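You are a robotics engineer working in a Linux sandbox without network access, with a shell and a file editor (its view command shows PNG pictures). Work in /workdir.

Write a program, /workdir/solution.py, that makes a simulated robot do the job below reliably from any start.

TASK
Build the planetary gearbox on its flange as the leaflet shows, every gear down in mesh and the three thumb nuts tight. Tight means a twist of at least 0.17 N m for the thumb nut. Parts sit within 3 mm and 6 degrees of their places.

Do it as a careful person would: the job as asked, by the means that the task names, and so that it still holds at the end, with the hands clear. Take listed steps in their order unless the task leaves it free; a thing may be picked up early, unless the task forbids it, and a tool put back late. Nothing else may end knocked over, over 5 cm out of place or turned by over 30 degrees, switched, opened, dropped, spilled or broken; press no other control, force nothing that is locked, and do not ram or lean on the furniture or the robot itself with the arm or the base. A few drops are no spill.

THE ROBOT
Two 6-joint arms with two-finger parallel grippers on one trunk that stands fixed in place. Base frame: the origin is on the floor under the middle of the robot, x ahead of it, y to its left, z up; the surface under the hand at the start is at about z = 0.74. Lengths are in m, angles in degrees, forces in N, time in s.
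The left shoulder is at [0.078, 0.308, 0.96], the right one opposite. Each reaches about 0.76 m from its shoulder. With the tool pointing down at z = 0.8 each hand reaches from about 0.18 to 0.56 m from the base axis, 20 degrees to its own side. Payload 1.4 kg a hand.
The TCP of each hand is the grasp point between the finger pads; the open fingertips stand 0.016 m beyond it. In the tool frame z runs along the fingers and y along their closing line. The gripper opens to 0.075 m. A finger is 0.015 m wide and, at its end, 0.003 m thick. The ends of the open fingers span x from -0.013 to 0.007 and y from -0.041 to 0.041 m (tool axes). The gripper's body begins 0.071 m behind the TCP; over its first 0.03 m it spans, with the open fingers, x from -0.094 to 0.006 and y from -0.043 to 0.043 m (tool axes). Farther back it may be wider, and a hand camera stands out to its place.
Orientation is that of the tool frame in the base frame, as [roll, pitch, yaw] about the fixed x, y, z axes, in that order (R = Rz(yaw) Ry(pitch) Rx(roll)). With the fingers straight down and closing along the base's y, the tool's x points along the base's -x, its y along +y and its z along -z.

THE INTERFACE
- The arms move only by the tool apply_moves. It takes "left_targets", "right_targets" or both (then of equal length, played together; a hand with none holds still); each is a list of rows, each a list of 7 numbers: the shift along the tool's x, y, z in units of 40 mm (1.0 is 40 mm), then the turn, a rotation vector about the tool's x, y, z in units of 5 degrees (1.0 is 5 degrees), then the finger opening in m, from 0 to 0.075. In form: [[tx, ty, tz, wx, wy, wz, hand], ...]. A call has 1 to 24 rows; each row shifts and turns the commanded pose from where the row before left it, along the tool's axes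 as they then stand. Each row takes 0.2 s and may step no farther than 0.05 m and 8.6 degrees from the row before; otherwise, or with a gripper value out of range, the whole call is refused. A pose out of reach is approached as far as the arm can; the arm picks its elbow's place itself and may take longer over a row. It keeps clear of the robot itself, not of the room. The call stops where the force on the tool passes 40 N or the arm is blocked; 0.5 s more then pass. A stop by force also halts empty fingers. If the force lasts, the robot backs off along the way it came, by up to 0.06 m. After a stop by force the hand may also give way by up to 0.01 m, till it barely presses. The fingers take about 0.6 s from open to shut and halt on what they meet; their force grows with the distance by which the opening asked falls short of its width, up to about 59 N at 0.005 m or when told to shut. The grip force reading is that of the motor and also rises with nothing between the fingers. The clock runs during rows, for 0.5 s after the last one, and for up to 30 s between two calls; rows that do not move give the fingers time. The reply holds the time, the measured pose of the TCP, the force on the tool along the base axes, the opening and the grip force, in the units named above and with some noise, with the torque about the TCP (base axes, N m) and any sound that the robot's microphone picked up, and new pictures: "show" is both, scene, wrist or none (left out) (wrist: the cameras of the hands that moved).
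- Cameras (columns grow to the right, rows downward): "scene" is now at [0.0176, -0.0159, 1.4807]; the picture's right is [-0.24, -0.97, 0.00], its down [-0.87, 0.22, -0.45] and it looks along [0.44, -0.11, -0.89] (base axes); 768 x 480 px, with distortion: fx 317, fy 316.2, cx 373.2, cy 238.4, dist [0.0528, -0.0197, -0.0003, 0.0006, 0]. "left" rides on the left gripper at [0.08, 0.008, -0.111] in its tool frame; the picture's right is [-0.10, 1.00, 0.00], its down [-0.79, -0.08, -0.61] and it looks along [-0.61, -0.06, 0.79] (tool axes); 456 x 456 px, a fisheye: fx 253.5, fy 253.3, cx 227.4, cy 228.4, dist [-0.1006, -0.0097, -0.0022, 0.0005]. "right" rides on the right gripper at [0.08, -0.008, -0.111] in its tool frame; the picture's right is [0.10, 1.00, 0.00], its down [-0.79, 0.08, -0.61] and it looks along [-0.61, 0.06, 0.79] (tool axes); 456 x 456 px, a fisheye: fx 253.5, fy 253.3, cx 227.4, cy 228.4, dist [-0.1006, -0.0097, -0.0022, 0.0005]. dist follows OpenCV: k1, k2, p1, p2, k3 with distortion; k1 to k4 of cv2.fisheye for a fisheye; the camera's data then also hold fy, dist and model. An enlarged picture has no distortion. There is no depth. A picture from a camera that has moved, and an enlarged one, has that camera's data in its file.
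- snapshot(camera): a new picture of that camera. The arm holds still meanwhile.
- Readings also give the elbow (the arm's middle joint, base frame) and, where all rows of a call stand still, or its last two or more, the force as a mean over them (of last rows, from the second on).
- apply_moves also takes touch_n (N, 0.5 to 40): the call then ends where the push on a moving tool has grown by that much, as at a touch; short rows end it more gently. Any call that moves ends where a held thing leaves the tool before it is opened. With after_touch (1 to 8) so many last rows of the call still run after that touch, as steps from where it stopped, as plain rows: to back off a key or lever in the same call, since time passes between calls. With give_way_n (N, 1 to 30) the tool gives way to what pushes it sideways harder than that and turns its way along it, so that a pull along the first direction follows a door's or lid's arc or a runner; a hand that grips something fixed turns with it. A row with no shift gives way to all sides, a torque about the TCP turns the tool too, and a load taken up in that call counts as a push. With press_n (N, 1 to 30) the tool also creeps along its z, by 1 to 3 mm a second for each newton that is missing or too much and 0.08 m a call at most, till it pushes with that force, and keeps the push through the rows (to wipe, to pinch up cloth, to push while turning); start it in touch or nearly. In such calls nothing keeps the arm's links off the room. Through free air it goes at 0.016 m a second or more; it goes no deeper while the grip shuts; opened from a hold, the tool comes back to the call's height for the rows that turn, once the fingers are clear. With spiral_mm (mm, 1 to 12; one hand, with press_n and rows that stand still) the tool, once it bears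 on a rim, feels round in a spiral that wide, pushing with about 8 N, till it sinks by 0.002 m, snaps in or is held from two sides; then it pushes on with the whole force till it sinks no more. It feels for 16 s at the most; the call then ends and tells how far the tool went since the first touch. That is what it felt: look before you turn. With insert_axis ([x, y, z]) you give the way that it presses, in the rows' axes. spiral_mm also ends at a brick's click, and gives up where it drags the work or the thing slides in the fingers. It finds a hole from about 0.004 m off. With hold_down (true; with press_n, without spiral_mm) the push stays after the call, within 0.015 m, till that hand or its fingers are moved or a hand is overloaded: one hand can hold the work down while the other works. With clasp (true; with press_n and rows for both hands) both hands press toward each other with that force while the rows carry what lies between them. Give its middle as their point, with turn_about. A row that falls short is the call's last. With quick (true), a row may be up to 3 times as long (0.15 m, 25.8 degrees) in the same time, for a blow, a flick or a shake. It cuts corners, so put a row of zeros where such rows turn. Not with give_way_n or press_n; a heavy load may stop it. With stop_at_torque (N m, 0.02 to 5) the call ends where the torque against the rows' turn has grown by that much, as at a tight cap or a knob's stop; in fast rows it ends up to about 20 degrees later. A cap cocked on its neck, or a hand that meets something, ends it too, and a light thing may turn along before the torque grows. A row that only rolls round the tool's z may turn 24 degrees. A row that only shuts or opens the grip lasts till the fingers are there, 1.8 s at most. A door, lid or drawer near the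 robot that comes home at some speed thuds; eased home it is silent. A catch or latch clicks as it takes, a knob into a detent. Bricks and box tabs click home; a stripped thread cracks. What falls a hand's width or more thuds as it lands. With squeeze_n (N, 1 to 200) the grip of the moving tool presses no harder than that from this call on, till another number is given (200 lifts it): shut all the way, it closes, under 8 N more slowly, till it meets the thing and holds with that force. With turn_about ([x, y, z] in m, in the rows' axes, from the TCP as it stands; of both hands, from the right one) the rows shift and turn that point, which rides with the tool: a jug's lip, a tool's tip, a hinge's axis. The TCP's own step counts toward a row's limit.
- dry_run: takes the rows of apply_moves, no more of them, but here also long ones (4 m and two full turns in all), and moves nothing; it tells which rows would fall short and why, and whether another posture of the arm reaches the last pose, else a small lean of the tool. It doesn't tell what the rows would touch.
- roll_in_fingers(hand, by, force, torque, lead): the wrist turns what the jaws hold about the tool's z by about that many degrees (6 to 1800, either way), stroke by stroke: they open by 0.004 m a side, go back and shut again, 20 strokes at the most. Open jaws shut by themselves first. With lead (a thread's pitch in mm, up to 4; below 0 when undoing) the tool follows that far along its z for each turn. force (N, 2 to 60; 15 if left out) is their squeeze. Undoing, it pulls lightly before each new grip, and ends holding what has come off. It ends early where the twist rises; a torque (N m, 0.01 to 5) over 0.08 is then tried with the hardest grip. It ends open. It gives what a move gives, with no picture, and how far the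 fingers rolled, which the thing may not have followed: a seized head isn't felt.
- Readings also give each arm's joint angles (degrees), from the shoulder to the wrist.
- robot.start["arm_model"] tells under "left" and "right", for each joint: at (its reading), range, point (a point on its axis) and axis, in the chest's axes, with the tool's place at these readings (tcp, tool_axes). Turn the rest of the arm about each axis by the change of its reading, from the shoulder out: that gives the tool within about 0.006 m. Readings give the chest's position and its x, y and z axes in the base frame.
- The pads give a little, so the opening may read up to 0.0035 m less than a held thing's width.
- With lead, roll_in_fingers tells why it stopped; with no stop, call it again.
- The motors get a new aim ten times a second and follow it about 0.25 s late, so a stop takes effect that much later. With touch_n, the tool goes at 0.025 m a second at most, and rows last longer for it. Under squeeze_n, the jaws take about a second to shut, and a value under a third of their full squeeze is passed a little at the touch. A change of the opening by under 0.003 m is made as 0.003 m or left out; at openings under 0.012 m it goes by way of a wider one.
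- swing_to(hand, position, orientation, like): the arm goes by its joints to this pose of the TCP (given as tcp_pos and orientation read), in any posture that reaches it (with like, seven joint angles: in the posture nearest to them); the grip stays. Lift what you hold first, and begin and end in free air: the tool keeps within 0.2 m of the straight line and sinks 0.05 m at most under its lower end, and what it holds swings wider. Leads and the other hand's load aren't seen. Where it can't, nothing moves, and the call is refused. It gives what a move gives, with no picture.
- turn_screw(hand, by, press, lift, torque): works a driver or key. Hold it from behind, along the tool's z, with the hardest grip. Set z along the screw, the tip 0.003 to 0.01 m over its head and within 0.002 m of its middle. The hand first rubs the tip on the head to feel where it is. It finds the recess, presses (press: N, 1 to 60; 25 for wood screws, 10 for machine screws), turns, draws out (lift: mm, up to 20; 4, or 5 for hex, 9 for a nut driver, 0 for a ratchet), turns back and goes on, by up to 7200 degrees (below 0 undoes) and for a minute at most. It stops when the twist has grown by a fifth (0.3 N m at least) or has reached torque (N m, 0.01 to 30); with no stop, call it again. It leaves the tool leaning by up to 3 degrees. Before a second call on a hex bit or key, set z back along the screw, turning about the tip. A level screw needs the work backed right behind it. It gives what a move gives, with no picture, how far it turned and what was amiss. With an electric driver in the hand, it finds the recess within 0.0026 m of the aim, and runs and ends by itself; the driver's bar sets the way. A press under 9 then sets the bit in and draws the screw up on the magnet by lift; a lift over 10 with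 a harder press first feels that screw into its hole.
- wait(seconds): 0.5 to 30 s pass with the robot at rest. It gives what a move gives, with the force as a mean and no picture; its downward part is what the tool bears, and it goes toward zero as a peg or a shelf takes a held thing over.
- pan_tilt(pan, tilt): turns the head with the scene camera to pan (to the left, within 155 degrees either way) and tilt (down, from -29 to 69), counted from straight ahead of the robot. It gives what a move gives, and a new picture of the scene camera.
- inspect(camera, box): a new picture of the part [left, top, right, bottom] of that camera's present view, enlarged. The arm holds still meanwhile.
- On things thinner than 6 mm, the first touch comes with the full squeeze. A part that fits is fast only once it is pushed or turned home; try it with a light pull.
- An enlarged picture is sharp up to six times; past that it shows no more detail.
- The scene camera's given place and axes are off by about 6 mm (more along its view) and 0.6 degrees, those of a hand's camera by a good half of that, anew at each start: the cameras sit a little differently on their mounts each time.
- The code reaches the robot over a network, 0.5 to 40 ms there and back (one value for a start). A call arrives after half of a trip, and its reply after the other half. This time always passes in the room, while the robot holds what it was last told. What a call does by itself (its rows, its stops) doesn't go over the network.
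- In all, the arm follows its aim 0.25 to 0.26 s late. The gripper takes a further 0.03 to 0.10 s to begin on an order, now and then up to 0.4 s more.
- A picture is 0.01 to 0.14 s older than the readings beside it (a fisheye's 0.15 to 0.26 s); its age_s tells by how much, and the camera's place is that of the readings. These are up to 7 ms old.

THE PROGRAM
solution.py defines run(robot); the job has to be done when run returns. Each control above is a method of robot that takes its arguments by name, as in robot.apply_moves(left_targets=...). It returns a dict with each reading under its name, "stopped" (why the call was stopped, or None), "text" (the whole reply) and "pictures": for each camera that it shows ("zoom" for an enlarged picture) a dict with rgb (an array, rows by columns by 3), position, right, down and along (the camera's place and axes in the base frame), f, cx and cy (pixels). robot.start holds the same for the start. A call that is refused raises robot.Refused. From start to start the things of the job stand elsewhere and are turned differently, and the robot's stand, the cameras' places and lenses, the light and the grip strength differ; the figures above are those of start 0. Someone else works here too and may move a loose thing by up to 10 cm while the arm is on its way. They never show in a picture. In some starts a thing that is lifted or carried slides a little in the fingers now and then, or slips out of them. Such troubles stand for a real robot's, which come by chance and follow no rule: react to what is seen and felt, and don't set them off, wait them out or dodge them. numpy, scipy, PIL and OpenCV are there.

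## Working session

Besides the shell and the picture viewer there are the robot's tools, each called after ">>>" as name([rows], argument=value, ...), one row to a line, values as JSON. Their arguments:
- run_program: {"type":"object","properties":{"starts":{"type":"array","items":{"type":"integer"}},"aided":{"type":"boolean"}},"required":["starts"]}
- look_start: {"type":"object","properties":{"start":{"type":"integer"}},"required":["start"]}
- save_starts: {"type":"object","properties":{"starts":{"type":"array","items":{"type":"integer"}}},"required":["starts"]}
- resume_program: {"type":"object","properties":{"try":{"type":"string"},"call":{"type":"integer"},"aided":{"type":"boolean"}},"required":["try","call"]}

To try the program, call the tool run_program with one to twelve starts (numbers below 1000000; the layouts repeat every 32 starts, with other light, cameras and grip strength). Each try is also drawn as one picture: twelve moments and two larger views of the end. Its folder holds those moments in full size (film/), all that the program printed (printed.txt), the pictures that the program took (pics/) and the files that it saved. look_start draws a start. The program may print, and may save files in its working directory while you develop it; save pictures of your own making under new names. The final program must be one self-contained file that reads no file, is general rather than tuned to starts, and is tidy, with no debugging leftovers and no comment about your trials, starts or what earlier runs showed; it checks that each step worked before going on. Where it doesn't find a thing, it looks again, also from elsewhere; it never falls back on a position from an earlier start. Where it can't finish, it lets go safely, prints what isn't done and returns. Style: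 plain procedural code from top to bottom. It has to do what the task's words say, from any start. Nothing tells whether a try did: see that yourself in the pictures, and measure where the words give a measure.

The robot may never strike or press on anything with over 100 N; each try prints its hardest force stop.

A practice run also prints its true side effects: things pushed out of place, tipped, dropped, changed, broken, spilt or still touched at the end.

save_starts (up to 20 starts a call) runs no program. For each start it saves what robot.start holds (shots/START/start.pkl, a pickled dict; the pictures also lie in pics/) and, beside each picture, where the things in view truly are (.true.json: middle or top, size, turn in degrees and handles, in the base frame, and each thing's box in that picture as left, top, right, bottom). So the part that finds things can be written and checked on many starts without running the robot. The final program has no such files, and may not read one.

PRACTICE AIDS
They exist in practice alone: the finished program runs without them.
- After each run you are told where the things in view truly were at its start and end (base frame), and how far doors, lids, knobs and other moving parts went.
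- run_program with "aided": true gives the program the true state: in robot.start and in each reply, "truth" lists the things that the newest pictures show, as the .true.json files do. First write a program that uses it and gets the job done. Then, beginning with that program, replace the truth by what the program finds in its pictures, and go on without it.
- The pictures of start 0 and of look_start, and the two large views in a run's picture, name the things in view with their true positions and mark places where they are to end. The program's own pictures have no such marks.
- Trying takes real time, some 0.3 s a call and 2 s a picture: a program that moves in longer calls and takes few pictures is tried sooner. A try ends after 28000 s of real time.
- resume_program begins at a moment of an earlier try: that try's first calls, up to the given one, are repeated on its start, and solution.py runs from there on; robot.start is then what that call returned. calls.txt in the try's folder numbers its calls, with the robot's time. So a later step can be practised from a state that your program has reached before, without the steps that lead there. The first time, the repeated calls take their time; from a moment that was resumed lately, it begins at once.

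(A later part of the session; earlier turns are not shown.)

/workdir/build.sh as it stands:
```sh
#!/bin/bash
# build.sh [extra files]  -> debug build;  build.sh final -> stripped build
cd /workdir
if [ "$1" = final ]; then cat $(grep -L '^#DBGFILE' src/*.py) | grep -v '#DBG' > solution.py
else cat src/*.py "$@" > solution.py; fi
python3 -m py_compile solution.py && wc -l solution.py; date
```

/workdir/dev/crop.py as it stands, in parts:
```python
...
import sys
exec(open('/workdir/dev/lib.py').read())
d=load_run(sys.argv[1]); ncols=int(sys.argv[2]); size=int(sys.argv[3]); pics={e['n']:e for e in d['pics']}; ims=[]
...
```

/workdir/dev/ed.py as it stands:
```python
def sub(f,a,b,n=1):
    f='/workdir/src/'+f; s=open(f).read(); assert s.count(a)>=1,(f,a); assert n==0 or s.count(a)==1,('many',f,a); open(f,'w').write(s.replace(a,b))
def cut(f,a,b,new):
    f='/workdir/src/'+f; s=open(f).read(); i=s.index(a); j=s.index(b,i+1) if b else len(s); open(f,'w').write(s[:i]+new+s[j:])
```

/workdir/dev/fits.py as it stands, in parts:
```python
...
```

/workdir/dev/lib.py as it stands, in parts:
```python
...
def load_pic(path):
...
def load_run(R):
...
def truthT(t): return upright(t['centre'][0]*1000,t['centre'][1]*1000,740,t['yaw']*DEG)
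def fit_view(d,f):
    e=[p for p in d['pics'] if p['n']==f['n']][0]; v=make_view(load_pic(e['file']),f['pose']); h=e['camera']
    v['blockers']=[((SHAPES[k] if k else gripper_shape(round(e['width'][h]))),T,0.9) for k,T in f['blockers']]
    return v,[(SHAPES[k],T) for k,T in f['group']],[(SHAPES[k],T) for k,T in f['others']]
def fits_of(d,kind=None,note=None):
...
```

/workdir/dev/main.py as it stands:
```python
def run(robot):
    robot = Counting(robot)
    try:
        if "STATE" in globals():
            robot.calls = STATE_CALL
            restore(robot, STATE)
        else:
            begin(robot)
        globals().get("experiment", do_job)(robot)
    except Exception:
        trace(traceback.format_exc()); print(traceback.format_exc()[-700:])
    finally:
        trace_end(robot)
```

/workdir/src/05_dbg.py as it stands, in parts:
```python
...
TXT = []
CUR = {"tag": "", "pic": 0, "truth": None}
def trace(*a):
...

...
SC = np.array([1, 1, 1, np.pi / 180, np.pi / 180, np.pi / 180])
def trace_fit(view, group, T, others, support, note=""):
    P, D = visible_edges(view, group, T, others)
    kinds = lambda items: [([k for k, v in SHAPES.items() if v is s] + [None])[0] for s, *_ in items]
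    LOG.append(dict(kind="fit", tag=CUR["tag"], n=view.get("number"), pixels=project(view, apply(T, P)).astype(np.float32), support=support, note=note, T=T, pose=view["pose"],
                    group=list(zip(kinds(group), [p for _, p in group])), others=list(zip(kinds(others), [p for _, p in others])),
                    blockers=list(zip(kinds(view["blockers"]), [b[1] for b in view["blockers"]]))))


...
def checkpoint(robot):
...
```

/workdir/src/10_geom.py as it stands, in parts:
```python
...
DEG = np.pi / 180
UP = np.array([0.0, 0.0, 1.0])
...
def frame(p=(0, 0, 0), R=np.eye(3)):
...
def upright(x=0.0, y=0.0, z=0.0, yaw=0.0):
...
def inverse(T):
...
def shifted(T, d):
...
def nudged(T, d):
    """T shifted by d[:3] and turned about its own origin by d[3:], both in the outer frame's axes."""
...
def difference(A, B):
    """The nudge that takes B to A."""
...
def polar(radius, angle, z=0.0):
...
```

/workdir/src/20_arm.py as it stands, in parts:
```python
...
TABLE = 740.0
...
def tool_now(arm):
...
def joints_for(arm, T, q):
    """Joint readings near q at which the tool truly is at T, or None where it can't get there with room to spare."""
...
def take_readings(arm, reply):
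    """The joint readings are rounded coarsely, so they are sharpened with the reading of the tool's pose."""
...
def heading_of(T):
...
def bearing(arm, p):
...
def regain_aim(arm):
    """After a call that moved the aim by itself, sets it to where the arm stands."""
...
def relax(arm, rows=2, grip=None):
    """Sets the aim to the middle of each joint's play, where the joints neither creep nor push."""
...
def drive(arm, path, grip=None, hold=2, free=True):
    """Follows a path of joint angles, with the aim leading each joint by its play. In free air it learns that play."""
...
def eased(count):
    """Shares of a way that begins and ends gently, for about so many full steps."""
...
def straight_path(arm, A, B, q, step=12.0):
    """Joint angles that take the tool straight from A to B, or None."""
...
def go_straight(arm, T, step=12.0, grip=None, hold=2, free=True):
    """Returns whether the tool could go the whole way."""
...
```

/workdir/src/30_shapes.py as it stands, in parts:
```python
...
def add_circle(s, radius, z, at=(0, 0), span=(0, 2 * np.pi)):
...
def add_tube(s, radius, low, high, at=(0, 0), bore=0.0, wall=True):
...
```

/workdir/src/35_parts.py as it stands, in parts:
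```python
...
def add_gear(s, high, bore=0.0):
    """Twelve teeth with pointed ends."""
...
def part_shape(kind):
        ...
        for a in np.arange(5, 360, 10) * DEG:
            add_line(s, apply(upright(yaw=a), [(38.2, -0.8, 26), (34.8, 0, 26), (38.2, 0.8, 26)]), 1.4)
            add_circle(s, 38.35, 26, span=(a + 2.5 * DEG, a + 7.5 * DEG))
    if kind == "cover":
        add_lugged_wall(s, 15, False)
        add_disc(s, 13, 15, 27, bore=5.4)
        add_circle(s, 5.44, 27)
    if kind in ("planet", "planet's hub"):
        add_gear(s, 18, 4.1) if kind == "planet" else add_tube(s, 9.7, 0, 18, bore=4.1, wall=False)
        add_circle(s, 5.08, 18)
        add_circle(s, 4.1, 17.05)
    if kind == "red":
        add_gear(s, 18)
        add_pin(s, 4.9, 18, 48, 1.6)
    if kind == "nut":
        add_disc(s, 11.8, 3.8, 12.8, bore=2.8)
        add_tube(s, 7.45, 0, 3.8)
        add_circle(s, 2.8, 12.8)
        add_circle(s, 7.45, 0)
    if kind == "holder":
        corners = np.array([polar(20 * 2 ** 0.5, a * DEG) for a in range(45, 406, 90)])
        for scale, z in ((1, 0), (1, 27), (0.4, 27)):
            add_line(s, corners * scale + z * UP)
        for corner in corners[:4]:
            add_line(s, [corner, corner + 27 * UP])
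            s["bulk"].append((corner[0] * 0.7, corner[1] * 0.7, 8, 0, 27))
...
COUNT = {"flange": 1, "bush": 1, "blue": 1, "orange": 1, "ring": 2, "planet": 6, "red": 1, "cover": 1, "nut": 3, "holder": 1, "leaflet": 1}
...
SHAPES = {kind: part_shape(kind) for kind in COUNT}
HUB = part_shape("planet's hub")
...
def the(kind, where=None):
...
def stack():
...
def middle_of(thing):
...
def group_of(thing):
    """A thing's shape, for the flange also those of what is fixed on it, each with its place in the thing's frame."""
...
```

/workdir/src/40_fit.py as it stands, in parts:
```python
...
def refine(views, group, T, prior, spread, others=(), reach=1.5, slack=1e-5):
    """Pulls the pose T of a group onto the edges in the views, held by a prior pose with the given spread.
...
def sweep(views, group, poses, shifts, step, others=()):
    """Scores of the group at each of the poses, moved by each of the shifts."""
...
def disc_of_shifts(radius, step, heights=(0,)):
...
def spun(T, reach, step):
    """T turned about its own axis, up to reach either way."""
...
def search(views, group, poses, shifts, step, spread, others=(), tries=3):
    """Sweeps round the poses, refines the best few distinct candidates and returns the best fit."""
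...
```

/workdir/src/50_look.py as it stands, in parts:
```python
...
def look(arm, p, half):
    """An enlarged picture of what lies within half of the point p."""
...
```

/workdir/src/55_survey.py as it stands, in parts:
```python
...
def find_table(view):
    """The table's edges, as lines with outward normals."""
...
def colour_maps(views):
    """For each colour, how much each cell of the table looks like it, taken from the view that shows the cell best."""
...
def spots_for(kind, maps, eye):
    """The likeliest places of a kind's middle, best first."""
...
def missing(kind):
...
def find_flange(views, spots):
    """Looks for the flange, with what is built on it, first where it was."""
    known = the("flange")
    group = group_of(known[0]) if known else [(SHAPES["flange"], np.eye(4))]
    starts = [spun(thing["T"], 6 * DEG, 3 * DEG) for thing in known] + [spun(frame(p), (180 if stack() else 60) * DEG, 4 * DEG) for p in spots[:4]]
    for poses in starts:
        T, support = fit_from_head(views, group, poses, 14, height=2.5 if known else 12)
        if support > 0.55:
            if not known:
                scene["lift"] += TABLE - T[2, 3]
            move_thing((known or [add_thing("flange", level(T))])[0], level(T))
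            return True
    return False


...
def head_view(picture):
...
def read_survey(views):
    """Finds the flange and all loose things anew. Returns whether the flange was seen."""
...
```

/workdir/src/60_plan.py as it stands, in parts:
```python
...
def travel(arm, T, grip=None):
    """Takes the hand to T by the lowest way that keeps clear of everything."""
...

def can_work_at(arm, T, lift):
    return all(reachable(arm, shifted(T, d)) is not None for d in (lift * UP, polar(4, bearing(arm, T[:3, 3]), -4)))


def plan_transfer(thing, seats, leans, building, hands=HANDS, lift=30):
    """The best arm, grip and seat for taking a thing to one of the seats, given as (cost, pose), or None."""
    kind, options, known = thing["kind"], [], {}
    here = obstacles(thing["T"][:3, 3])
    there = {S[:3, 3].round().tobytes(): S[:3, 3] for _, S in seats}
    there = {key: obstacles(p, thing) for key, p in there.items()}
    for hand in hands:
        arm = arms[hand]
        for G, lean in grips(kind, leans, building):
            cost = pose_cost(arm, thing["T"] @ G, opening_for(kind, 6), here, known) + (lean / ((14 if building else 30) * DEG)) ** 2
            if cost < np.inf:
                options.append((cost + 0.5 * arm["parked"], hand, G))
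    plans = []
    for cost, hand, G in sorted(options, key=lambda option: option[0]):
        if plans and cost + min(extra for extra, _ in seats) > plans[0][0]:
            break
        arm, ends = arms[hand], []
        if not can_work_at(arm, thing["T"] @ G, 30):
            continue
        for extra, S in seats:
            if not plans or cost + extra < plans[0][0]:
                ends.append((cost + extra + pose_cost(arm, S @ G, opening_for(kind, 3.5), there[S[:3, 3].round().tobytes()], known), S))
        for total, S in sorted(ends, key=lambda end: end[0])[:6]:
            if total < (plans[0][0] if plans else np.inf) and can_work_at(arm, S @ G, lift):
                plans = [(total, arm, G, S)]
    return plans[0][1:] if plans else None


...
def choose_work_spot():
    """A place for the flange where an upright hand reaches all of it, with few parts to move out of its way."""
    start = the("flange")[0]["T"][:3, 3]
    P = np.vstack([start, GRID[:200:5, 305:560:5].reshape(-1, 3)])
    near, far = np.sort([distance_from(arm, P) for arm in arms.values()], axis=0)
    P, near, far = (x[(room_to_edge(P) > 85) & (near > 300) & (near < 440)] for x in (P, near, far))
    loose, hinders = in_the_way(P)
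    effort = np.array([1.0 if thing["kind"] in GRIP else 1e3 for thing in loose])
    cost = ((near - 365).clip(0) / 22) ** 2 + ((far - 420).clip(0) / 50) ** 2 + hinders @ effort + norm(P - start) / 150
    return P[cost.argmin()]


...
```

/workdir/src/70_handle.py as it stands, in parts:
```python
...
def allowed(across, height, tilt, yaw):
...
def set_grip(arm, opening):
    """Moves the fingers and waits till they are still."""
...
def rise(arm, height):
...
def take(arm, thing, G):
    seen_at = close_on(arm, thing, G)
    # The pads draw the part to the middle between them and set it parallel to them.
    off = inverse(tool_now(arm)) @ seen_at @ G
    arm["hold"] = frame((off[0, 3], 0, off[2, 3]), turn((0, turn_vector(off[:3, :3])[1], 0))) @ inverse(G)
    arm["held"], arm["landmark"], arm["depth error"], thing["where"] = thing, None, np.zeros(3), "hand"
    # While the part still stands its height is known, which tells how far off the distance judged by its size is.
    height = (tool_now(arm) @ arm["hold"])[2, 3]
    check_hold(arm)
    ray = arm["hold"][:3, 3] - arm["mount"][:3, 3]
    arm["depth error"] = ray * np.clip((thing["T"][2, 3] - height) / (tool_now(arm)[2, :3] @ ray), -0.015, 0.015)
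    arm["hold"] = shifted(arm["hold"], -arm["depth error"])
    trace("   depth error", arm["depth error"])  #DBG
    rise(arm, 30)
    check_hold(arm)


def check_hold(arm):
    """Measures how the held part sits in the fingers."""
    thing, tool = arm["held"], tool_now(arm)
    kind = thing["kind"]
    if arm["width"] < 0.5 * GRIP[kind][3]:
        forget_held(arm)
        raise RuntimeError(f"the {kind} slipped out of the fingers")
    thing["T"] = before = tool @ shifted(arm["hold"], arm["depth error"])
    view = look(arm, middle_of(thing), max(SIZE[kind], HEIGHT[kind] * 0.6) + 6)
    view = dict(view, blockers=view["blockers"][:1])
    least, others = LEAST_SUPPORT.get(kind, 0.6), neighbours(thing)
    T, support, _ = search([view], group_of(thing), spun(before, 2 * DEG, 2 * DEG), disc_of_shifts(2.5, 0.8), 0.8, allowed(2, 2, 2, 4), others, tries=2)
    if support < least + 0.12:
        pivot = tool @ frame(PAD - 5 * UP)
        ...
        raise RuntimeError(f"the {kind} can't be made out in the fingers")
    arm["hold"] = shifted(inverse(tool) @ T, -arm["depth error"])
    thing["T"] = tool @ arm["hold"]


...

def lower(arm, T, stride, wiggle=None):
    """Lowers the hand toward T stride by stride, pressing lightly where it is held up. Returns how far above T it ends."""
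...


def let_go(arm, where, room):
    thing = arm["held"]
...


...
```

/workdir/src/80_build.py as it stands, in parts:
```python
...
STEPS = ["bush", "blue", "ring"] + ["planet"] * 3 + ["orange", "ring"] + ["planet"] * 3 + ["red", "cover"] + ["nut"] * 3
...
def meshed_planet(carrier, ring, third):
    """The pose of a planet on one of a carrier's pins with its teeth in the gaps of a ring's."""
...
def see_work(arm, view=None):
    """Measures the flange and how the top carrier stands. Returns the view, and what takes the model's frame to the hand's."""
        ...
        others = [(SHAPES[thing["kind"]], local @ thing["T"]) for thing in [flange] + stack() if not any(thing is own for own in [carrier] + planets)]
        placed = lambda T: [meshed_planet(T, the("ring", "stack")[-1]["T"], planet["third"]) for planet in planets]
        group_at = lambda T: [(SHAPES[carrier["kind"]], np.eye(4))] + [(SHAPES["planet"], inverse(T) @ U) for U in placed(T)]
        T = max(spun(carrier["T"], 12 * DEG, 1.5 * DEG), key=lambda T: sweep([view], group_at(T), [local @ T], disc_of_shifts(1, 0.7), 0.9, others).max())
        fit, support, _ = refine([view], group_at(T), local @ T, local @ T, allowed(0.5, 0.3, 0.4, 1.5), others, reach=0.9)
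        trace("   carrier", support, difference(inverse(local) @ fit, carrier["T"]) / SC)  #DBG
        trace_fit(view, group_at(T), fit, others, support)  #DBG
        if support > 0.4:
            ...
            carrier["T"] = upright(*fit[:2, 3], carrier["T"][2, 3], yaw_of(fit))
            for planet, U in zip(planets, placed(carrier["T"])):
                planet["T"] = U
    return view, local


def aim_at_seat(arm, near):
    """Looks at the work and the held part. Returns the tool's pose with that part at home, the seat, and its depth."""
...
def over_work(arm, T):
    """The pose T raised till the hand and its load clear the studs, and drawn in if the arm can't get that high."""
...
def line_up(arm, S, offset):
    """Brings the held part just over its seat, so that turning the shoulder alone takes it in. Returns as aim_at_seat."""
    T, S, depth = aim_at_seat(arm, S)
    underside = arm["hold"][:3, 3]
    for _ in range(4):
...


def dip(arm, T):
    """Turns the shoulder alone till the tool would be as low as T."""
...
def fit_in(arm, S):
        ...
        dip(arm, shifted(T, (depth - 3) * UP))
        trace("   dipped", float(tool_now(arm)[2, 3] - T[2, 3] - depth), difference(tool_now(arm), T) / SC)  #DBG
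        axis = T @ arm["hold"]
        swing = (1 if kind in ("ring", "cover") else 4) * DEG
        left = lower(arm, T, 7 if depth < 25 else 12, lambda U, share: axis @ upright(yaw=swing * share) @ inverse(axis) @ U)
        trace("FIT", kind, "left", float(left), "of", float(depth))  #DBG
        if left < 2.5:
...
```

```bash
cd /workdir; python3 - <<'EOF'
exec(open('dev/ed.py').read())
f='35_parts.py'
sub(f,'''        add_gear(s, 18, 4.1) if kind == "planet" else add_tube(s, 9.7, 0, 18, bore=4.1, wall=False)
        add_circle(s, 5.08, 18)
        add_circle(s, 4.1, 17.05)
''','''        add_circle(s, 5.08, 18)
        add_circle(s, 4.1, 17.05)
    if kind == "planet":
        add_gear(s, 18, 4.1)
    if kind == "planet's hub":
        add_tube(s, 9.7, 0, 18, bore=4.1, wall=False)
        add_circle(s, 9.75, 18)
        s["bulk"].append((0, 0, 13.5, 0, 18))
''')
f='70_handle.py'
cut(f,'    arm["held"], arm["landmark"], arm["depth error"]','    rise(arm, 30)\n    check_hold','''    arm["held"], arm["landmark"], thing["where"] = thing, None, "hand"
''')
sub(f,'before = tool @ shifted(arm["hold"], arm["depth error"])','before = tool @ arm["hold"]')
sub(f,'''    arm["hold"] = shifted(inverse(tool) @ T, -arm["depth error"])
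    thing["T"] = tool @ arm["hold"]
''','''    thing["T"], arm["hold"] = T, inverse(tool) @ T
''')
cut(f,'def lower(arm','def let_go','''def lower(arm, T, stride, swing=None, entry=np.inf):
    """Lowers the hand toward T stride by stride, pressing lightly where it is held up. Returns how far above T it ends.

    With swing it also wiggles the held part there, round in a circle and so far about its axis; less so at the entry's height."""
    stuck = 0
    while True:
        left = tool_now(arm)[2, 3] - T[2, 3]
        if left < 0.5 or (left < 2.3 and stuck) or stuck >= (2 if swing is None else 3 if left > entry - 2 else 5):
            return left
        goal = shifted(T, max(left - (min(5 + stuck, 7) if stuck else stride), -3.5) * UP)
        path = straight_path(arm, shifted(T, left * UP), goal, arm["now"], 4)
        if path and stuck > 1:
            for a in np.arange(10) * 45 * DEG:
                d = np.r_[polar(1.0, a), 0, 0, swing * np.sin(a)] * stuck * (a < 400 * DEG)
                q = joints_for(arm, nudged(goal @ arm["hold"], d) @ inverse(arm["hold"]), path[-1])
                path += [] if q is None else [q, q]
        if path is None or drive(arm, path, free=False):
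            raise RuntimeError("the hand was stopped on its way down")
        gained = left - (tool_now(arm)[2, 3] - T[2, 3])
        stuck = stuck + 1 if gained < 0.45 * min(stride, left + 1, 5) else 0
        trace("   lower", "left", float(left - gained), "stuck", stuck, difference(tool_now(arm) @ arm["hold"], T @ arm["hold"])[[0, 1, 3, 4, 5]] / SC[[0, 1, 3, 4, 5]], "F", arm["force"])  #DBG


''')
f='80_build.py'
sub(f,'''[(SHAPES["planet"], inverse(T) @ U) for U in placed(T)]
        T = max(spun(carrier["T"], 12 * DEG, 1.5 * DEG), key=lambda T: sweep([view], group_at(T), [local @ T], disc_of_shifts(1, 0.7), 0.9, others).max())
        fit, support, _ = refine([view], group_at(T), local @ T, local @ T, allowed(0.5, 0.3, 0.4, 1.5), others, reach=0.9)
''','''[(HUB, inverse(carrier["T"]) @ planet["T"]) for planet in planets]
        fit, support, _ = search([view], group, spun(local @ carrier["T"], 24 * DEG, 2 * DEG), disc_of_shifts(1, 0.7), 0.8, allowed(0.5, 0.3, 0.4, 1.5), others, 2)
''')
sub(f,'''        placed = lambda T: [meshed_planet(T, the("ring", "stack")[-1]["T"], planet["third"]) for planet in planets]
        group_at = lambda T: ''','''        group = ''')
sub(f,'trace_fit(view, group_at(T), fit','trace_fit(view, group, fit')
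sub(f,'''            for planet, U in zip(planets, placed(carrier["T"])):
                planet["T"] = U
''','''            for planet in planets:
                planet["T"] = meshed_planet(carrier["T"], the("ring", "stack")[-1]["T"], planet["third"])
''')
sub(f,'''        trace("   dipped", float(tool_now(arm)[2, 3] - T[2, 3] - depth), difference(tool_now(arm), T) / SC)  #DBG
        axis = T @ arm["hold"]
        swing = (1 if kind in ("ring", "cover") else 4) * DEG
        left = lower(arm, T, 7 if depth < 25 else 12, lambda U, share: axis @ upright(yaw=swing * share) @ inverse(axis) @ U)
''','''        trace("   dipped", float(tool_now(arm)[2, 3] - T[2, 3] - depth), difference(tool_now(arm) @ arm["hold"], T @ arm["hold"]) / SC)  #DBG
        left = lower(arm, T, 7 if depth < 25 else 12, (0.5 if kind in ("ring", "cover") else 2.5) * DEG, depth)
''')
sub(f,'''    T, S, depth = aim_at_seat(arm, S)
    underside''','''    T, S, depth = aim_at_seat(arm, S)
    underside''')
sub('05_dbg.py','kinds = lambda items: [([k for k, v in SHAPES.items() if v is s] + [None])[0] for s, *_ in items]','kinds = lambda items: [s.get("kind") for s, *_ in items]')
s=open('dev/lib.py').read()
s=s.replace("def fit_view(d,f):","SH=dict(SHAPES); SH[HUB['kind']]=HUB\ndef fit_view(d,f):").replace("[(SHAPES[k],T) for k,T in f['group']],[(SHAPES[k],T) for k,T in f['others']]","[(SH[k],T) for k,T in f['group']],[(SH[k],T) for k,T in f['others']]")
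open('dev/lib.py','w').write(s)
EOF
cat > dev/nut1.py <<'EOF'


def turned_about(T, p, angle, drop=0.0):
    return shifted(frame(p) @ upright(yaw=angle) @ frame(-p) @ T, -drop * UP)


def stroke(arm, T, p, angle, drop, free=False):
    q, path = arm["now"], []
    for share in eased(int(abs(angle) / (7.5 * DEG))):
        q = joints_for(arm, turned_about(T, p, angle * share, drop * share), q)
        path.append(q)
    drive(arm, path, free=free)
    U = turned_about(T, p, angle, drop)
    trace("   stroke", angle / DEG, difference(tool_now(arm), U) / SC, "lead", (arm["aim"] - arm["now"]) / DEG, "M", arm["moment"], "F", arm["force"], "w", arm["width"])
    return U


def see_nut(arm, thing):
    view, local = see_work(arm)
    view = look(arm, middle_of(thing), 24)
    others = [(SHAPES[other["kind"]], local @ other["T"]) for other in the("flange") + stack() if other is not thing]
    T, support, _ = search([view], group_of(thing), [local @ thing["T"]], np.outer(np.arange(-18, 5.0), UP), 1.0, allowed(0.3, 5, 1.5, 3), others)
    T = inverse(local) @ T
    trace("NUT height", float(T[2, 3] - TABLE), "sup", support, difference(T, thing["T"]) / SC, "truth", [t["centre"] for t in CUR["truth"] or [] if t["name"] == "thumb nut"])
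    trace_fit(view, group_of(thing), local @ T, others, support, "nut")
    thing["T"] = shifted(thing["T"], (T[2, 3] - thing["T"][2, 3]) * UP)


def screw_on(arm, S):
    robot = arm["robot"]
    S = turned_about(S, S[:3, 3], bearing(arm, S[:3, 3]) + 80 * DEG - heading_of(S @ inverse(arm["hold"])))
    travel(arm, over_work(arm, shifted(S, 16 * UP) @ inverse(arm["hold"])))
    T, S, depth = line_up(arm, S, np.zeros(3))
    checkpoint(robot)
    dip(arm, shifted(T, (depth - 3) * UP))
    trace("   dipped", float(tool_now(arm)[2, 3] - T[2, 3] - depth), difference(tool_now(arm) @ arm["hold"], T @ arm["hold"]) / SC)
    left = lower(arm, T, 4)
    trace("NUT left", float(left))
    p = (T @ arm["hold"])[:3, 3]
    look(arm, p + 20 * UP, 24)
    U = stroke(arm, shifted(T, (left - 2) * UP), p, -160 * DEG, 0.5)
    look(arm, p + 20 * UP, 24)
    relax(arm)
    left = tool_now(arm)[2, 3] - T[2, 3]
    trace("NUT left", float(left))
    thing = let_go(arm, "stack", 5)
    thing["T"] = shifted(S, left * UP)
    see_nut(arm, thing)
    for k in range(2):
        U = stroke(arm, frame((U[0, 3], U[1, 3], T[2, 3] + left), U[:3, :3]), p, 160 * DEG, 0, True)
        set_grip(arm, 0)
        U = stroke(arm, U, p, -160 * DEG, 0.5)
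        set_grip(arm, 34)
        see_nut(arm, thing)
    U = stroke(arm, U, p, 80 * DEG, 0, True)
    for k in range(7):
        go_straight(arm, frame((U[0, 3], U[1, 3], T[2, 3] + thing["T"][2, 3] - S[2, 3]), U[:3, :3]), 5)
        relax(arm)
        reply = robot.roll_in_fingers(hand=arm["hand"], by=360 if k == 0 else 1440, force=15, torque=0.25, lead=0.8)
        trace("ROLL", reply["text"].replace("\n", " | "), {k: v for k, v in reply.items() if not k.startswith(("left", "right", "text", "truth", "chest"))})
        take_readings(arm, reply)
        arm["grip"] = arm["width"]
        regain_aim(arm)
        trace("   at", difference(tool_now(arm), U) / SC)
        see_nut(arm, thing)
        if thing["T"][2, 3] - S[2, 3] < 0.7:
            break
    rise(arm, 40)
    raise RuntimeError("end of experiment")
EOF
./build.sh dev/nut1.py dev/main.py; python3 - <<'EOF'
exec(open('/workdir/dev/lib.py').read())
d=load_run('013'); print(d['pics'][-1]['truth'][0])
EOF
```

```text
2033 solution.py
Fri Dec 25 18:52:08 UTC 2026
{'name': 'gearbox flange', 'centre': [0.322, 0.037, 0.791], 'size': [0.12, 0.12, 0.103], 'yaw': 77.0, 'tilt': 0, 'foot_top_z': [0.74, 0.843]}
```

>>> run_program(starts=[0,1], aided=true)

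```text
start 0: the program ran to its end; ended at 20 s after 29 calls; force stops 0; side effects: none; picture: runs/014_start0/film.png
truly, at the start (base frame, m): gearbox flange middle [0.568, 0.018, 0.791], turned 42.0 degrees; bronze bush middle [0.371, 0.133, 0.749], turned 156.0 degrees; blue output carrier middle [0.392, 0.291, 0.763], turned 165.0 degrees; orange sun carrier middle [0.419, -0.301, 0.76], turned -49.0 degrees; ring gear middle [0.518, 0.217, 0.753], turned 28.0 degrees; planet gear middle [0.633, 0.167, 0.749], turned -30.0 degrees; planet gear middle [0.373, 0.395, 0.749], turned -77.0 degrees; planet gear middle [0.6, 0.414, 0.749], turned -66.0 degrees; ring gear middle [0.585, -0.223, 0.753], turned -112.0 degrees; planet gear middle [0.561, -0.12, 0.749], turned -46.0 degrees; planet gear middle [0.309, 0.054, 0.749], turned -70.0 degrees; planet gear middle [0.358, -0.211, 0.749], turned 151.0 degrees; red sun gear middle [0.533, -0.344, 0.764], turned 177.0 degrees; gearbox cover middle [0.401, -0.042, 0.753], turned -98.0 degrees; thumb nut middle [0.406, -0.138, 0.746], turned -30.0 degrees; thumb nut middle [0.355, -0.392, 0.746], turned -120.0 degrees
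truly, at the end (base frame, m): gearbox flange middle [0.568, 0.018, 0.791], turned 42.0 degrees; bronze bush middle [0.371, 0.133, 0.749], turned 156.0 degrees; blue output carrier middle [0.392, 0.291, 0.763], turned 165.0 degrees; orange sun carrier middle [0.419, -0.301, 0.76], turned -49.0 degrees; ring gear middle [0.518, 0.217, 0.753], turned 28.0 degrees; planet gear middle [0.633, 0.167, 0.749], turned -30.0 degrees; planet gear middle [0.373, 0.395, 0.749], turned -77.0 degrees; planet gear middle [0.6, 0.414, 0.749], turned -66.0 degrees; ring gear middle [0.585, -0.223, 0.753], turned -112.0 degrees; planet gear middle [0.561, -0.12, 0.749], turned -46.0 degrees; planet gear middle [0.309, 0.054, 0.749], turned -70.0 degrees; planet gear middle [0.358, -0.211, 0.749], turned 151.0 degrees; red sun gear middle [0.533, -0.344, 0.764], turned 177.0 degrees; gearbox cover middle [0.401, -0.042, 0.753], turned -98.0 degrees; thumb nut middle [0.406, -0.138, 0.746], turned -30.0 degrees; thumb nut middle [0.355, -0.392, 0.746], turned -120.0 degrees
Traceback (most recent call last):
  File "solution.py", line 2028, in run
    begin(robot)
    ~~~~~^^^^^^^
  File "solution.py", line 1951, in begin
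    calibrate(arm)
    ~~~~~~~~~^^^^^
  File "solution.py", line 1903, in calibrate
    flange = the("flange")[0]
             ~~~~~~~~~~~~~^^^
IndexError: list index out of range

start 1: the program ran to its end; ended at 1391 s after 972 calls; force stops 0; side effects: gear nut is still touched; picture: runs/014_start1/film.png
truly, at the start (base frame, m): gearbox flange middle [0.609, 0.05, 0.791], turned -90.0 degrees; bronze bush middle [0.452, 0.333, 0.749], turned 10.0 degrees; blue output carrier middle [0.656, 0.17, 0.763], turned 6.0 degrees; orange sun carrier middle [0.54, -0.307, 0.76], turned -87.0 degrees; ring gear middle [0.44, 0.439, 0.753], turned 94.0 degrees; planet gear middle [0.621, 0.266, 0.749], turned 3.0 degrees; planet gear middle [0.567, 0.386, 0.749], turned -123.0 degrees; planet gear middle [0.525, 0.257, 0.749], turned -117.0 degrees; ring gear middle [0.642, -0.114, 0.753], turned -25.0 degrees; planet gear middle [0.654, -0.221, 0.749], turned 17.0 degrees; planet gear middle [0.533, -0.149, 0.749], turned 143.0 degrees; planet gear middle [0.451, -0.259, 0.749], turned -47.0 degrees; red sun gear middle [0.48, -0.095, 0.764], turned -118.0 degrees; gearbox cover middle [0.415, 0.122, 0.753], turned -28.0 degrees; thumb nut middle [0.506, -0.389, 0.746], turned -47.0 degrees; thumb nut middle [0.552, -0.24, 0.746], turned 7.0 degrees
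truly, at the end (base frame, m): gearbox flange middle [0.414, 0.118, 0.791], turned 4.0 degrees; bronze bush middle [0.414, 0.118, 0.759], turned -26.0 degrees; orange sun carrier middle [0.413, 0.119, 0.798], turned -32.0 degrees; ring gear middle [0.414, 0.124, 0.773], turned 4.0 degrees; planet gear middle [0.41, 0.142, 0.785], turned -41.0 degrees; planet gear middle [0.395, 0.103, 0.785], turned -125.0 degrees; ring gear middle [0.42, 0.115, 0.799], turned -115.0 degrees; planet gear middle [0.426, 0.139, 0.811], turned 107.0 degrees; planet gear middle [0.389, 0.119, 0.811], turned 140.0 degrees; planet gear middle [0.424, 0.097, 0.811], turned 17.0 degrees; red sun gear middle [0.413, 0.118, 0.826], turned -53.0 degrees; gearbox cover middle [0.413, 0.124, 0.825], turned 5.0 degrees; thumb nut middle [0.506, -0.389, 0.746], turned -47.0 degrees; thumb nut middle [0.552, -0.24, 0.746], turned 7.0 degrees; thumb nut middle [0.424, -0.075, 0.773], turned -176.0 degrees; carrier holder middle [0.444, 0.255, 0.753], turned -90.0 degrees
Traceback (most recent call last):
  File "solution.py", line 2029, in run
    globals().get("experiment", do_job)(robot)
    ~~~~~~~~~~~~~~~~~~~~~~~~~~~~~~~~~~~^^^^^^^
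  File "solution.py", line 1942, in do_job
    build_next()
    ~~~~~~~~~~^^
  File "solution.py", line 1886, in build_next
    return screw_on(arm, S)
  File "solution.py", line 1983, in screw_on
    travel(arm, over_work(arm, shifted(S, 16 * UP) @ inverse(arm["hold"])))
                ~~~~~~~~~^^^^^^^^^^^^^^^^^^^^^^^^^^^^^^^^^^^^^^^^^^^^^^^^^
  File "solution.py", line 1778, in over_work
    raise RuntimeError("the work is out of reach")
RuntimeError: the work is out of reach
```

```bash
cd /workdir; cat runs/014_start0/log.txt | head -8 | cut -c1-150; cut -c1-150 runs/014_start1/log.txt | grep -E 'BUILD|SHIFT|FIT|SEATED|dipped|stuck [2-9]|STOP|SPOT|DRAW|drawn' | cut -c8-; grep CHECK runs/014_start1/log.txt | tail -2
```

```text
   3.2 p0      travel left 0 0 spare 188.04 rows 11 [161.43 517.41 960.  ]
   9.2 p0      travel right 0 0 spare 186.41 rows 11 [ 161.43 -517.61  960.  ]
  13.4 p21  SURVEY missing {'flange': 1, 'bush': 1, 'blue': 1, 'orange': 1, 'ring': 2, 'planet': 6, 'red': 1, 'cover': 1, 'nut': 3, 'holder': 1, 'leaf
  13.4 p21  Traceback (most recent call last):
  File "solution.py", line 2028, in run
    begin(robot)
    ~~~~~^^^^^^^
  File "solution.py", line 1951, in begin
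p22  SPOT [410. 100. 740.]
p23  SHIFT cover left [408.81 102.75] to [400. 562.] lean 0.00
p27  DRAW left [606.52  35.59] to [410. 100.] lean 28.00
p29  drawn 0.84 [576.81  54.23 740.12] tilt 0.48
p30  drawn 0.77 [551.08  73.79 740.39] tilt 0.47
p31  drawn 0.77 [518.48  94.42 740.68] tilt 0.58
p32  drawn 0.85 [484.26 114.5  740.88] tilt 0.36
p33  drawn 0.77 [440.73 132.24 742.04] tilt 1.15
p34  drawn 0.77 [414.32 108.3  742.34] tilt 1.25
p36  BUILD 0 bush left [451.74 319.72] lean 0.00 twist -2.67
p44     dipped -1.64 [-1.2   0.56  7.95 -0.4   0.65  0.65]
p44  FIT bush left -0.02 of 9.60
p45  SEATED bush sup 0.94 [-0.03  0.2   0.12 -0.21  0.56 -0.  ]
p46  SHIFT blue left [653.7  153.74] to [386. 310.] lean 36.00
p51  BUILD 1 blue left [388.26 310.88] lean 0.00 twist 3.98
p57     dipped -1.83 [-1.07  0.61 20.17 -0.01  0.13  0.28]
p57  FIT blue left 0.03 of 22.00
p58  SEATED blue sup 0.90 [-0.14  0.02  0.59 -0.1  -0.02  0.01]
p59  BUILD 2 ring left [445.55 425.93] lean 8.00 twist -2.49
p67     dipped -2.36 [-0.45  1.12 80.74  0.2   0.69  0.07]
p67  FIT ring left 0.12 of 83.00
p68  SEATED ring sup 0.88 [-0.    0.    0.05 -0.04  0.05  0.  ]
p69  BUILD 3 planet left [521.64 242.69] lean 8.00 twist 3.64
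p75     dipped -0.92 [-0.26  0.86 15.08  0.33  0.07 -0.48]
p75  FIT planet left 1.34 of 16.00
p76  SEATED planet sup 0.76 [-0.08 -0.05  1.06  0.1  -0.44 -0.94]
p77  BUILD 4 planet left [564.3  371.32] lean 16.00 twist 38.63
p85     dipped -1.29 [-0.75  0.26 14.69 -0.05  0.2   0.31]
p85  FIT planet left 0.37 of 16.00
p86  SEATED planet sup 0.83 [-0.1   0.05  0.5  -0.18 -0.84 -2.72]
p87  SHIFT planet left [616.79 250.56] to [484. 310.] lean 28.00
p92  BUILD 5 planet left [484.28 309.66] lean 0.00 twist -23.89
p104    dipped -3.35 [-1.71  0.78 12.66  0.67  0.11 -0.24]
p104 FIT planet left 1.42 of 16.00
p105 SEATED planet sup 0.76 [-0.14  0.05  1.49 -0.46 -0.52  3.28]
p106 SHIFT orange right [ 535.18 -322.76] to [372. -26.] lean 10.00
p111 BUILD 6 orange left [367.52 -27.14] lean 8.00 twist 2.24
p119    dipped -4.26 [-1.72  0.65 11.72  0.46  0.34  0.07]
p119 FIT orange left 0.18 of 16.00
p120 SEATED orange sup 0.86 [-0.13  0.03  0.31 -0.21 -0.18 -0.03]
p121 SHIFT ring right [ 637.04 -134.2 ] to [498. -12.] lean 28.00
p126 BUILD 7 ring left [503.42 -12.42] lean 8.00 twist -42.60
p132    dipped -4.13 [-0.24  0.08 52.95  0.69  0.43  0.05]
p132 FIT ring left 0.19 of 57.00
p133 SEATED ring sup 0.80 [0.   0.09 0.03 0.08 0.04 0.  ]
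p134 BUILD 8 planet right [ 527.05 -163.98] lean 16.00 twist -20.82
p146    dipped 1.57 [ 1.09  1.34 17.6  -0.26 -0.55 -0.17]
p146    lower left 16.64 stuck 2 [-1.21  2.33  0.39 -0.33  0.39] F [-4.11 -5.24  4.25]
p146    lower left 17.48 stuck 3 [ 0.02  3.8   0.86 -0.53 -0.94] F [7.92 9.68 3.05]
p146 FIT planet left 17.48 of 16.00
p156    dipped -4.41 [-1.21 -0.37 11.56 -1.03 -0.1   0.98]
p156 FIT planet left 1.47 of 16.00
p157 SEATED planet sup 0.74 [-0.05 -0.04  0.61  0.6  -0.43  1.02]
p158 SHIFT planet right [ 444.67 -274.71] to [372. -12.] lean 10.00
p163 BUILD 9 planet left [372.92  -8.94] lean 8.00 twist 31.70
p174    dipped -0.77 [-0.43  0.04 15.23  1.31  0.18  0.26]
p174 FIT planet left 1.23 of 16.00
p175 SEATED planet sup 0.79 [-0.07 -0.13  0.08  0.33 -0.44 -2.27]
p176 SHIFT planet right [ 647.86 -236.55] to [372. -12.] lean 36.00
p183 BUILD 10 planet left [371.85  -6.29] lean 0.00 twist 29.10
p191    dipped -2.22 [-1.1   0.56 13.77 -0.23  0.68 -0.17]
p191 FIT planet left 0.52 of 16.00
p192 SEATED planet sup 0.77 [-0.09  0.16  0.48 -0.44 -0.49  2.4 ]
p193 SHIFT red right [ 475.21 -111.83] to [372. -12.] lean 10.00
p198 BUILD 11 red left [369.4  -11.14] lean 0.00 twist 5.31
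p206    dipped -1.69 [-0.39  0.26 16.31  0.6   0.17  0.74]
p206 FIT red left 0.83 of 18.00
p207 SEATED red sup 0.66 [-0.19 -0.11 -2.8   0.12 -0.72 -0.14]
p208 BUILD 12 cover left [395.43 561.45] lean 0.00 twist 18.34
p214    dipped -0.79 [-0.38  0.13 30.18  0.5   0.27  0.07]
p214    lower left 14.98 stuck 2 [ 0.1   0.16 -0.04  0.07  0.03] F [ 1.57 -0.57  6.41]
p214 FIT cover left 0.07 of 31.00
p215 SEATED cover sup 0.86 [-0.05  0.03  0.01 -0.01  0.23 -0.02]
p216 BUILD 13 nut right [419.41 -90.49] lean 0.00 twist -101.84
1294.2 p207 CHECKPOINT 910 built 12
1361.8 p215 CHECKPOINT 954 built 13
```

```bash
cd /workdir; python3 dev/fits.py 014_start0 3 500 1 3 6
```

```text
(no output)
```

View /tmp/p.png

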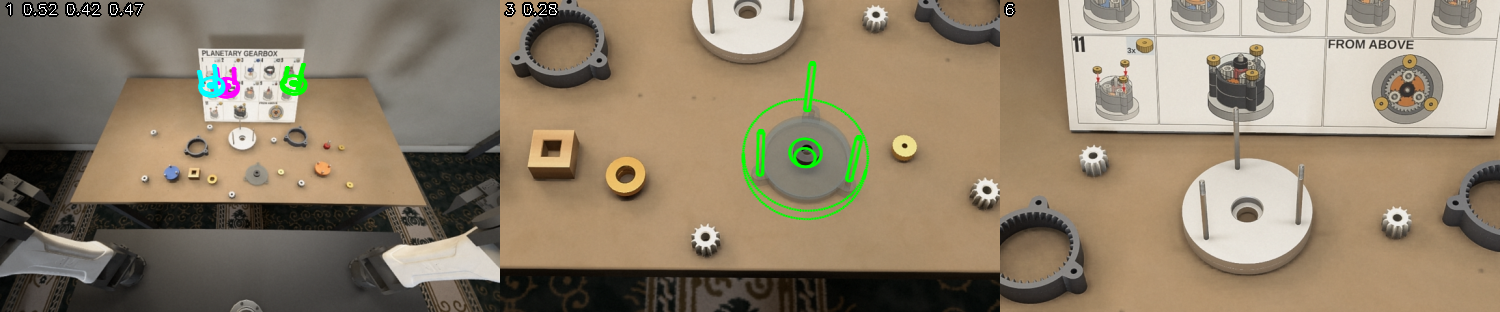

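```bash
cd /workdir; python3 - <<'EOF'
exec(open('dev/ed.py').read())
f='55_survey.py'
sub(f,'''for p in spots[:4]]''','''for p in spots if p[0] < 740][:6]''')
sub(f,'if support > 0.55:\n            if not known','if support > 0.6:\n            if not known')
f='60_plan.py'
sub(f,'''            if total < (plans[0][0] if plans else np.inf) and can_work_at(arm, S @ G, lift):
''','''            farthest = twisted(arm, S @ G, S[:3, 3], 0) if building and kind == "nut" else S @ G
            if total < (plans[0][0] if plans else np.inf) and can_work_at(arm, farthest, lift):
''')
sub(f,'''def can_work_at(''','''def twisted(arm, T, p, twist):
    """The tool's pose T turned about the upright through p till it faces away from the arm's foot by twist."""
    return frame(p) @ upright(yaw=bearing(arm, p) + twist - heading_of(T)) @ frame(-p) @ T


def can_work_at(''')
sub(f,'(near < 440)','(near < 395)')
sub(f,'((near - 365).clip(0) / 22)','((near - 355).clip(0) / 22)')
EOF
cat > dev/short.py <<'EOF'
STEPS[:] = ["ring", "ring", "cover", "nut", "nut", "nut"]
EOF
cat > /tmp/a.py <<'EOF'
exec(open('/workdir/dev/lib.py').read())
d=load_run('014_start0')
views=[head_view(load_pic(e['file'])) for e in d['pics'][:7]]
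find_table(views[0]); maps=colour_maps(views); print(np.array(spots_for('flange',maps,views[0]['pose'][:3,3]))[:,:2].T)
print(read_survey(views), {k:missing(k) for k in COUNT if missing(k)}); print('\n'.join(TXT))
EOF
python3 /tmp/a.py; ./build.sh dev/short.py dev/nut1.py dev/main.py
```

```text
[[ 909.13  911.09  392.99  911.09  893.43  901.28  581.39  518.59  975.85  979.78  771.75  844.36  710.91  875.76  648.11]
 [-264.94  100.09  -56.91  180.55  -43.18   23.55 -245.31  194.29 -268.86  178.59 -249.24 -247.28 -221.76 -107.94 -249.24]]
False {'flange': 1, 'bush': 1, 'blue': 1, 'orange': 1, 'ring': 2, 'planet': 6, 'red': 1, 'cover': 1, 'nut': 3, 'holder': 1, 'leaflet': 1}

2040 solution.py
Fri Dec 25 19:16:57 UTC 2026
```

```bash
cd /workdir && ls && wc -l src/*.py dev/*.py && cat build.sh && ls runs
```

```text
__pycache__
build.sh
dev
pics
runs
shots
solution.py
src
start0
     7 src/00_head.py
    72 src/05_dbg.py
    70 src/10_geom.py
   272 src/20_arm.py
   115 src/30_shapes.py
   165 src/35_parts.py
   203 src/40_fit.py
   114 src/50_look.py
   204 src/55_survey.py
   220 src/60_plan.py
   250 src/70_handle.py
   201 src/80_build.py
    64 src/90_run.py
    19 dev/ba.py
    27 dev/bias.py
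    34 dev/cal1.py
    13 dev/crop.py
    45 dev/e2.py
    46 dev/e3.py
    51 dev/e4.py
    25 dev/e5.py
    46 dev/e6.py
     4 dev/ed.py
    34 dev/fit_dims.py
    37 dev/fit_finger.py
    17 dev/fits.py
     5 dev/g.py
    16 dev/helpers.py
    82 dev/kin0.py
    37 dev/lib.py
    13 dev/main.py
     3 dev/mkstate.py
    69 dev/nut1.py
    64 dev/parts0.py
    25 dev/plot.py
     1 dev/short.py
    24 dev/t_plan.py
    20 dev/t_survey.py
     4 dev/trims.py
  2718 total
#!/bin/bash
# build.sh [extra files]  -> debug build;  build.sh final -> stripped build
cd /workdir
if [ "$1" = final ]; then cat $(grep -L '^#DBGFILE' src/*.py) | grep -v '#DBG' > solution.py
else cat src/*.py "$@" > solution.py; fi
python3 -m py_compile solution.py && wc -l solution.py; date
001_start0
003_start0
004_start0
004_start1
005_start0
006_start0
007_start3
007_start4
007_start6
008_start3
008_start4
009_start0
009_start2
009_start33
009_start37
009_start41
009_start8
010_start7
011_start7
012_start3
013_start3
014_start0
014_start1
```

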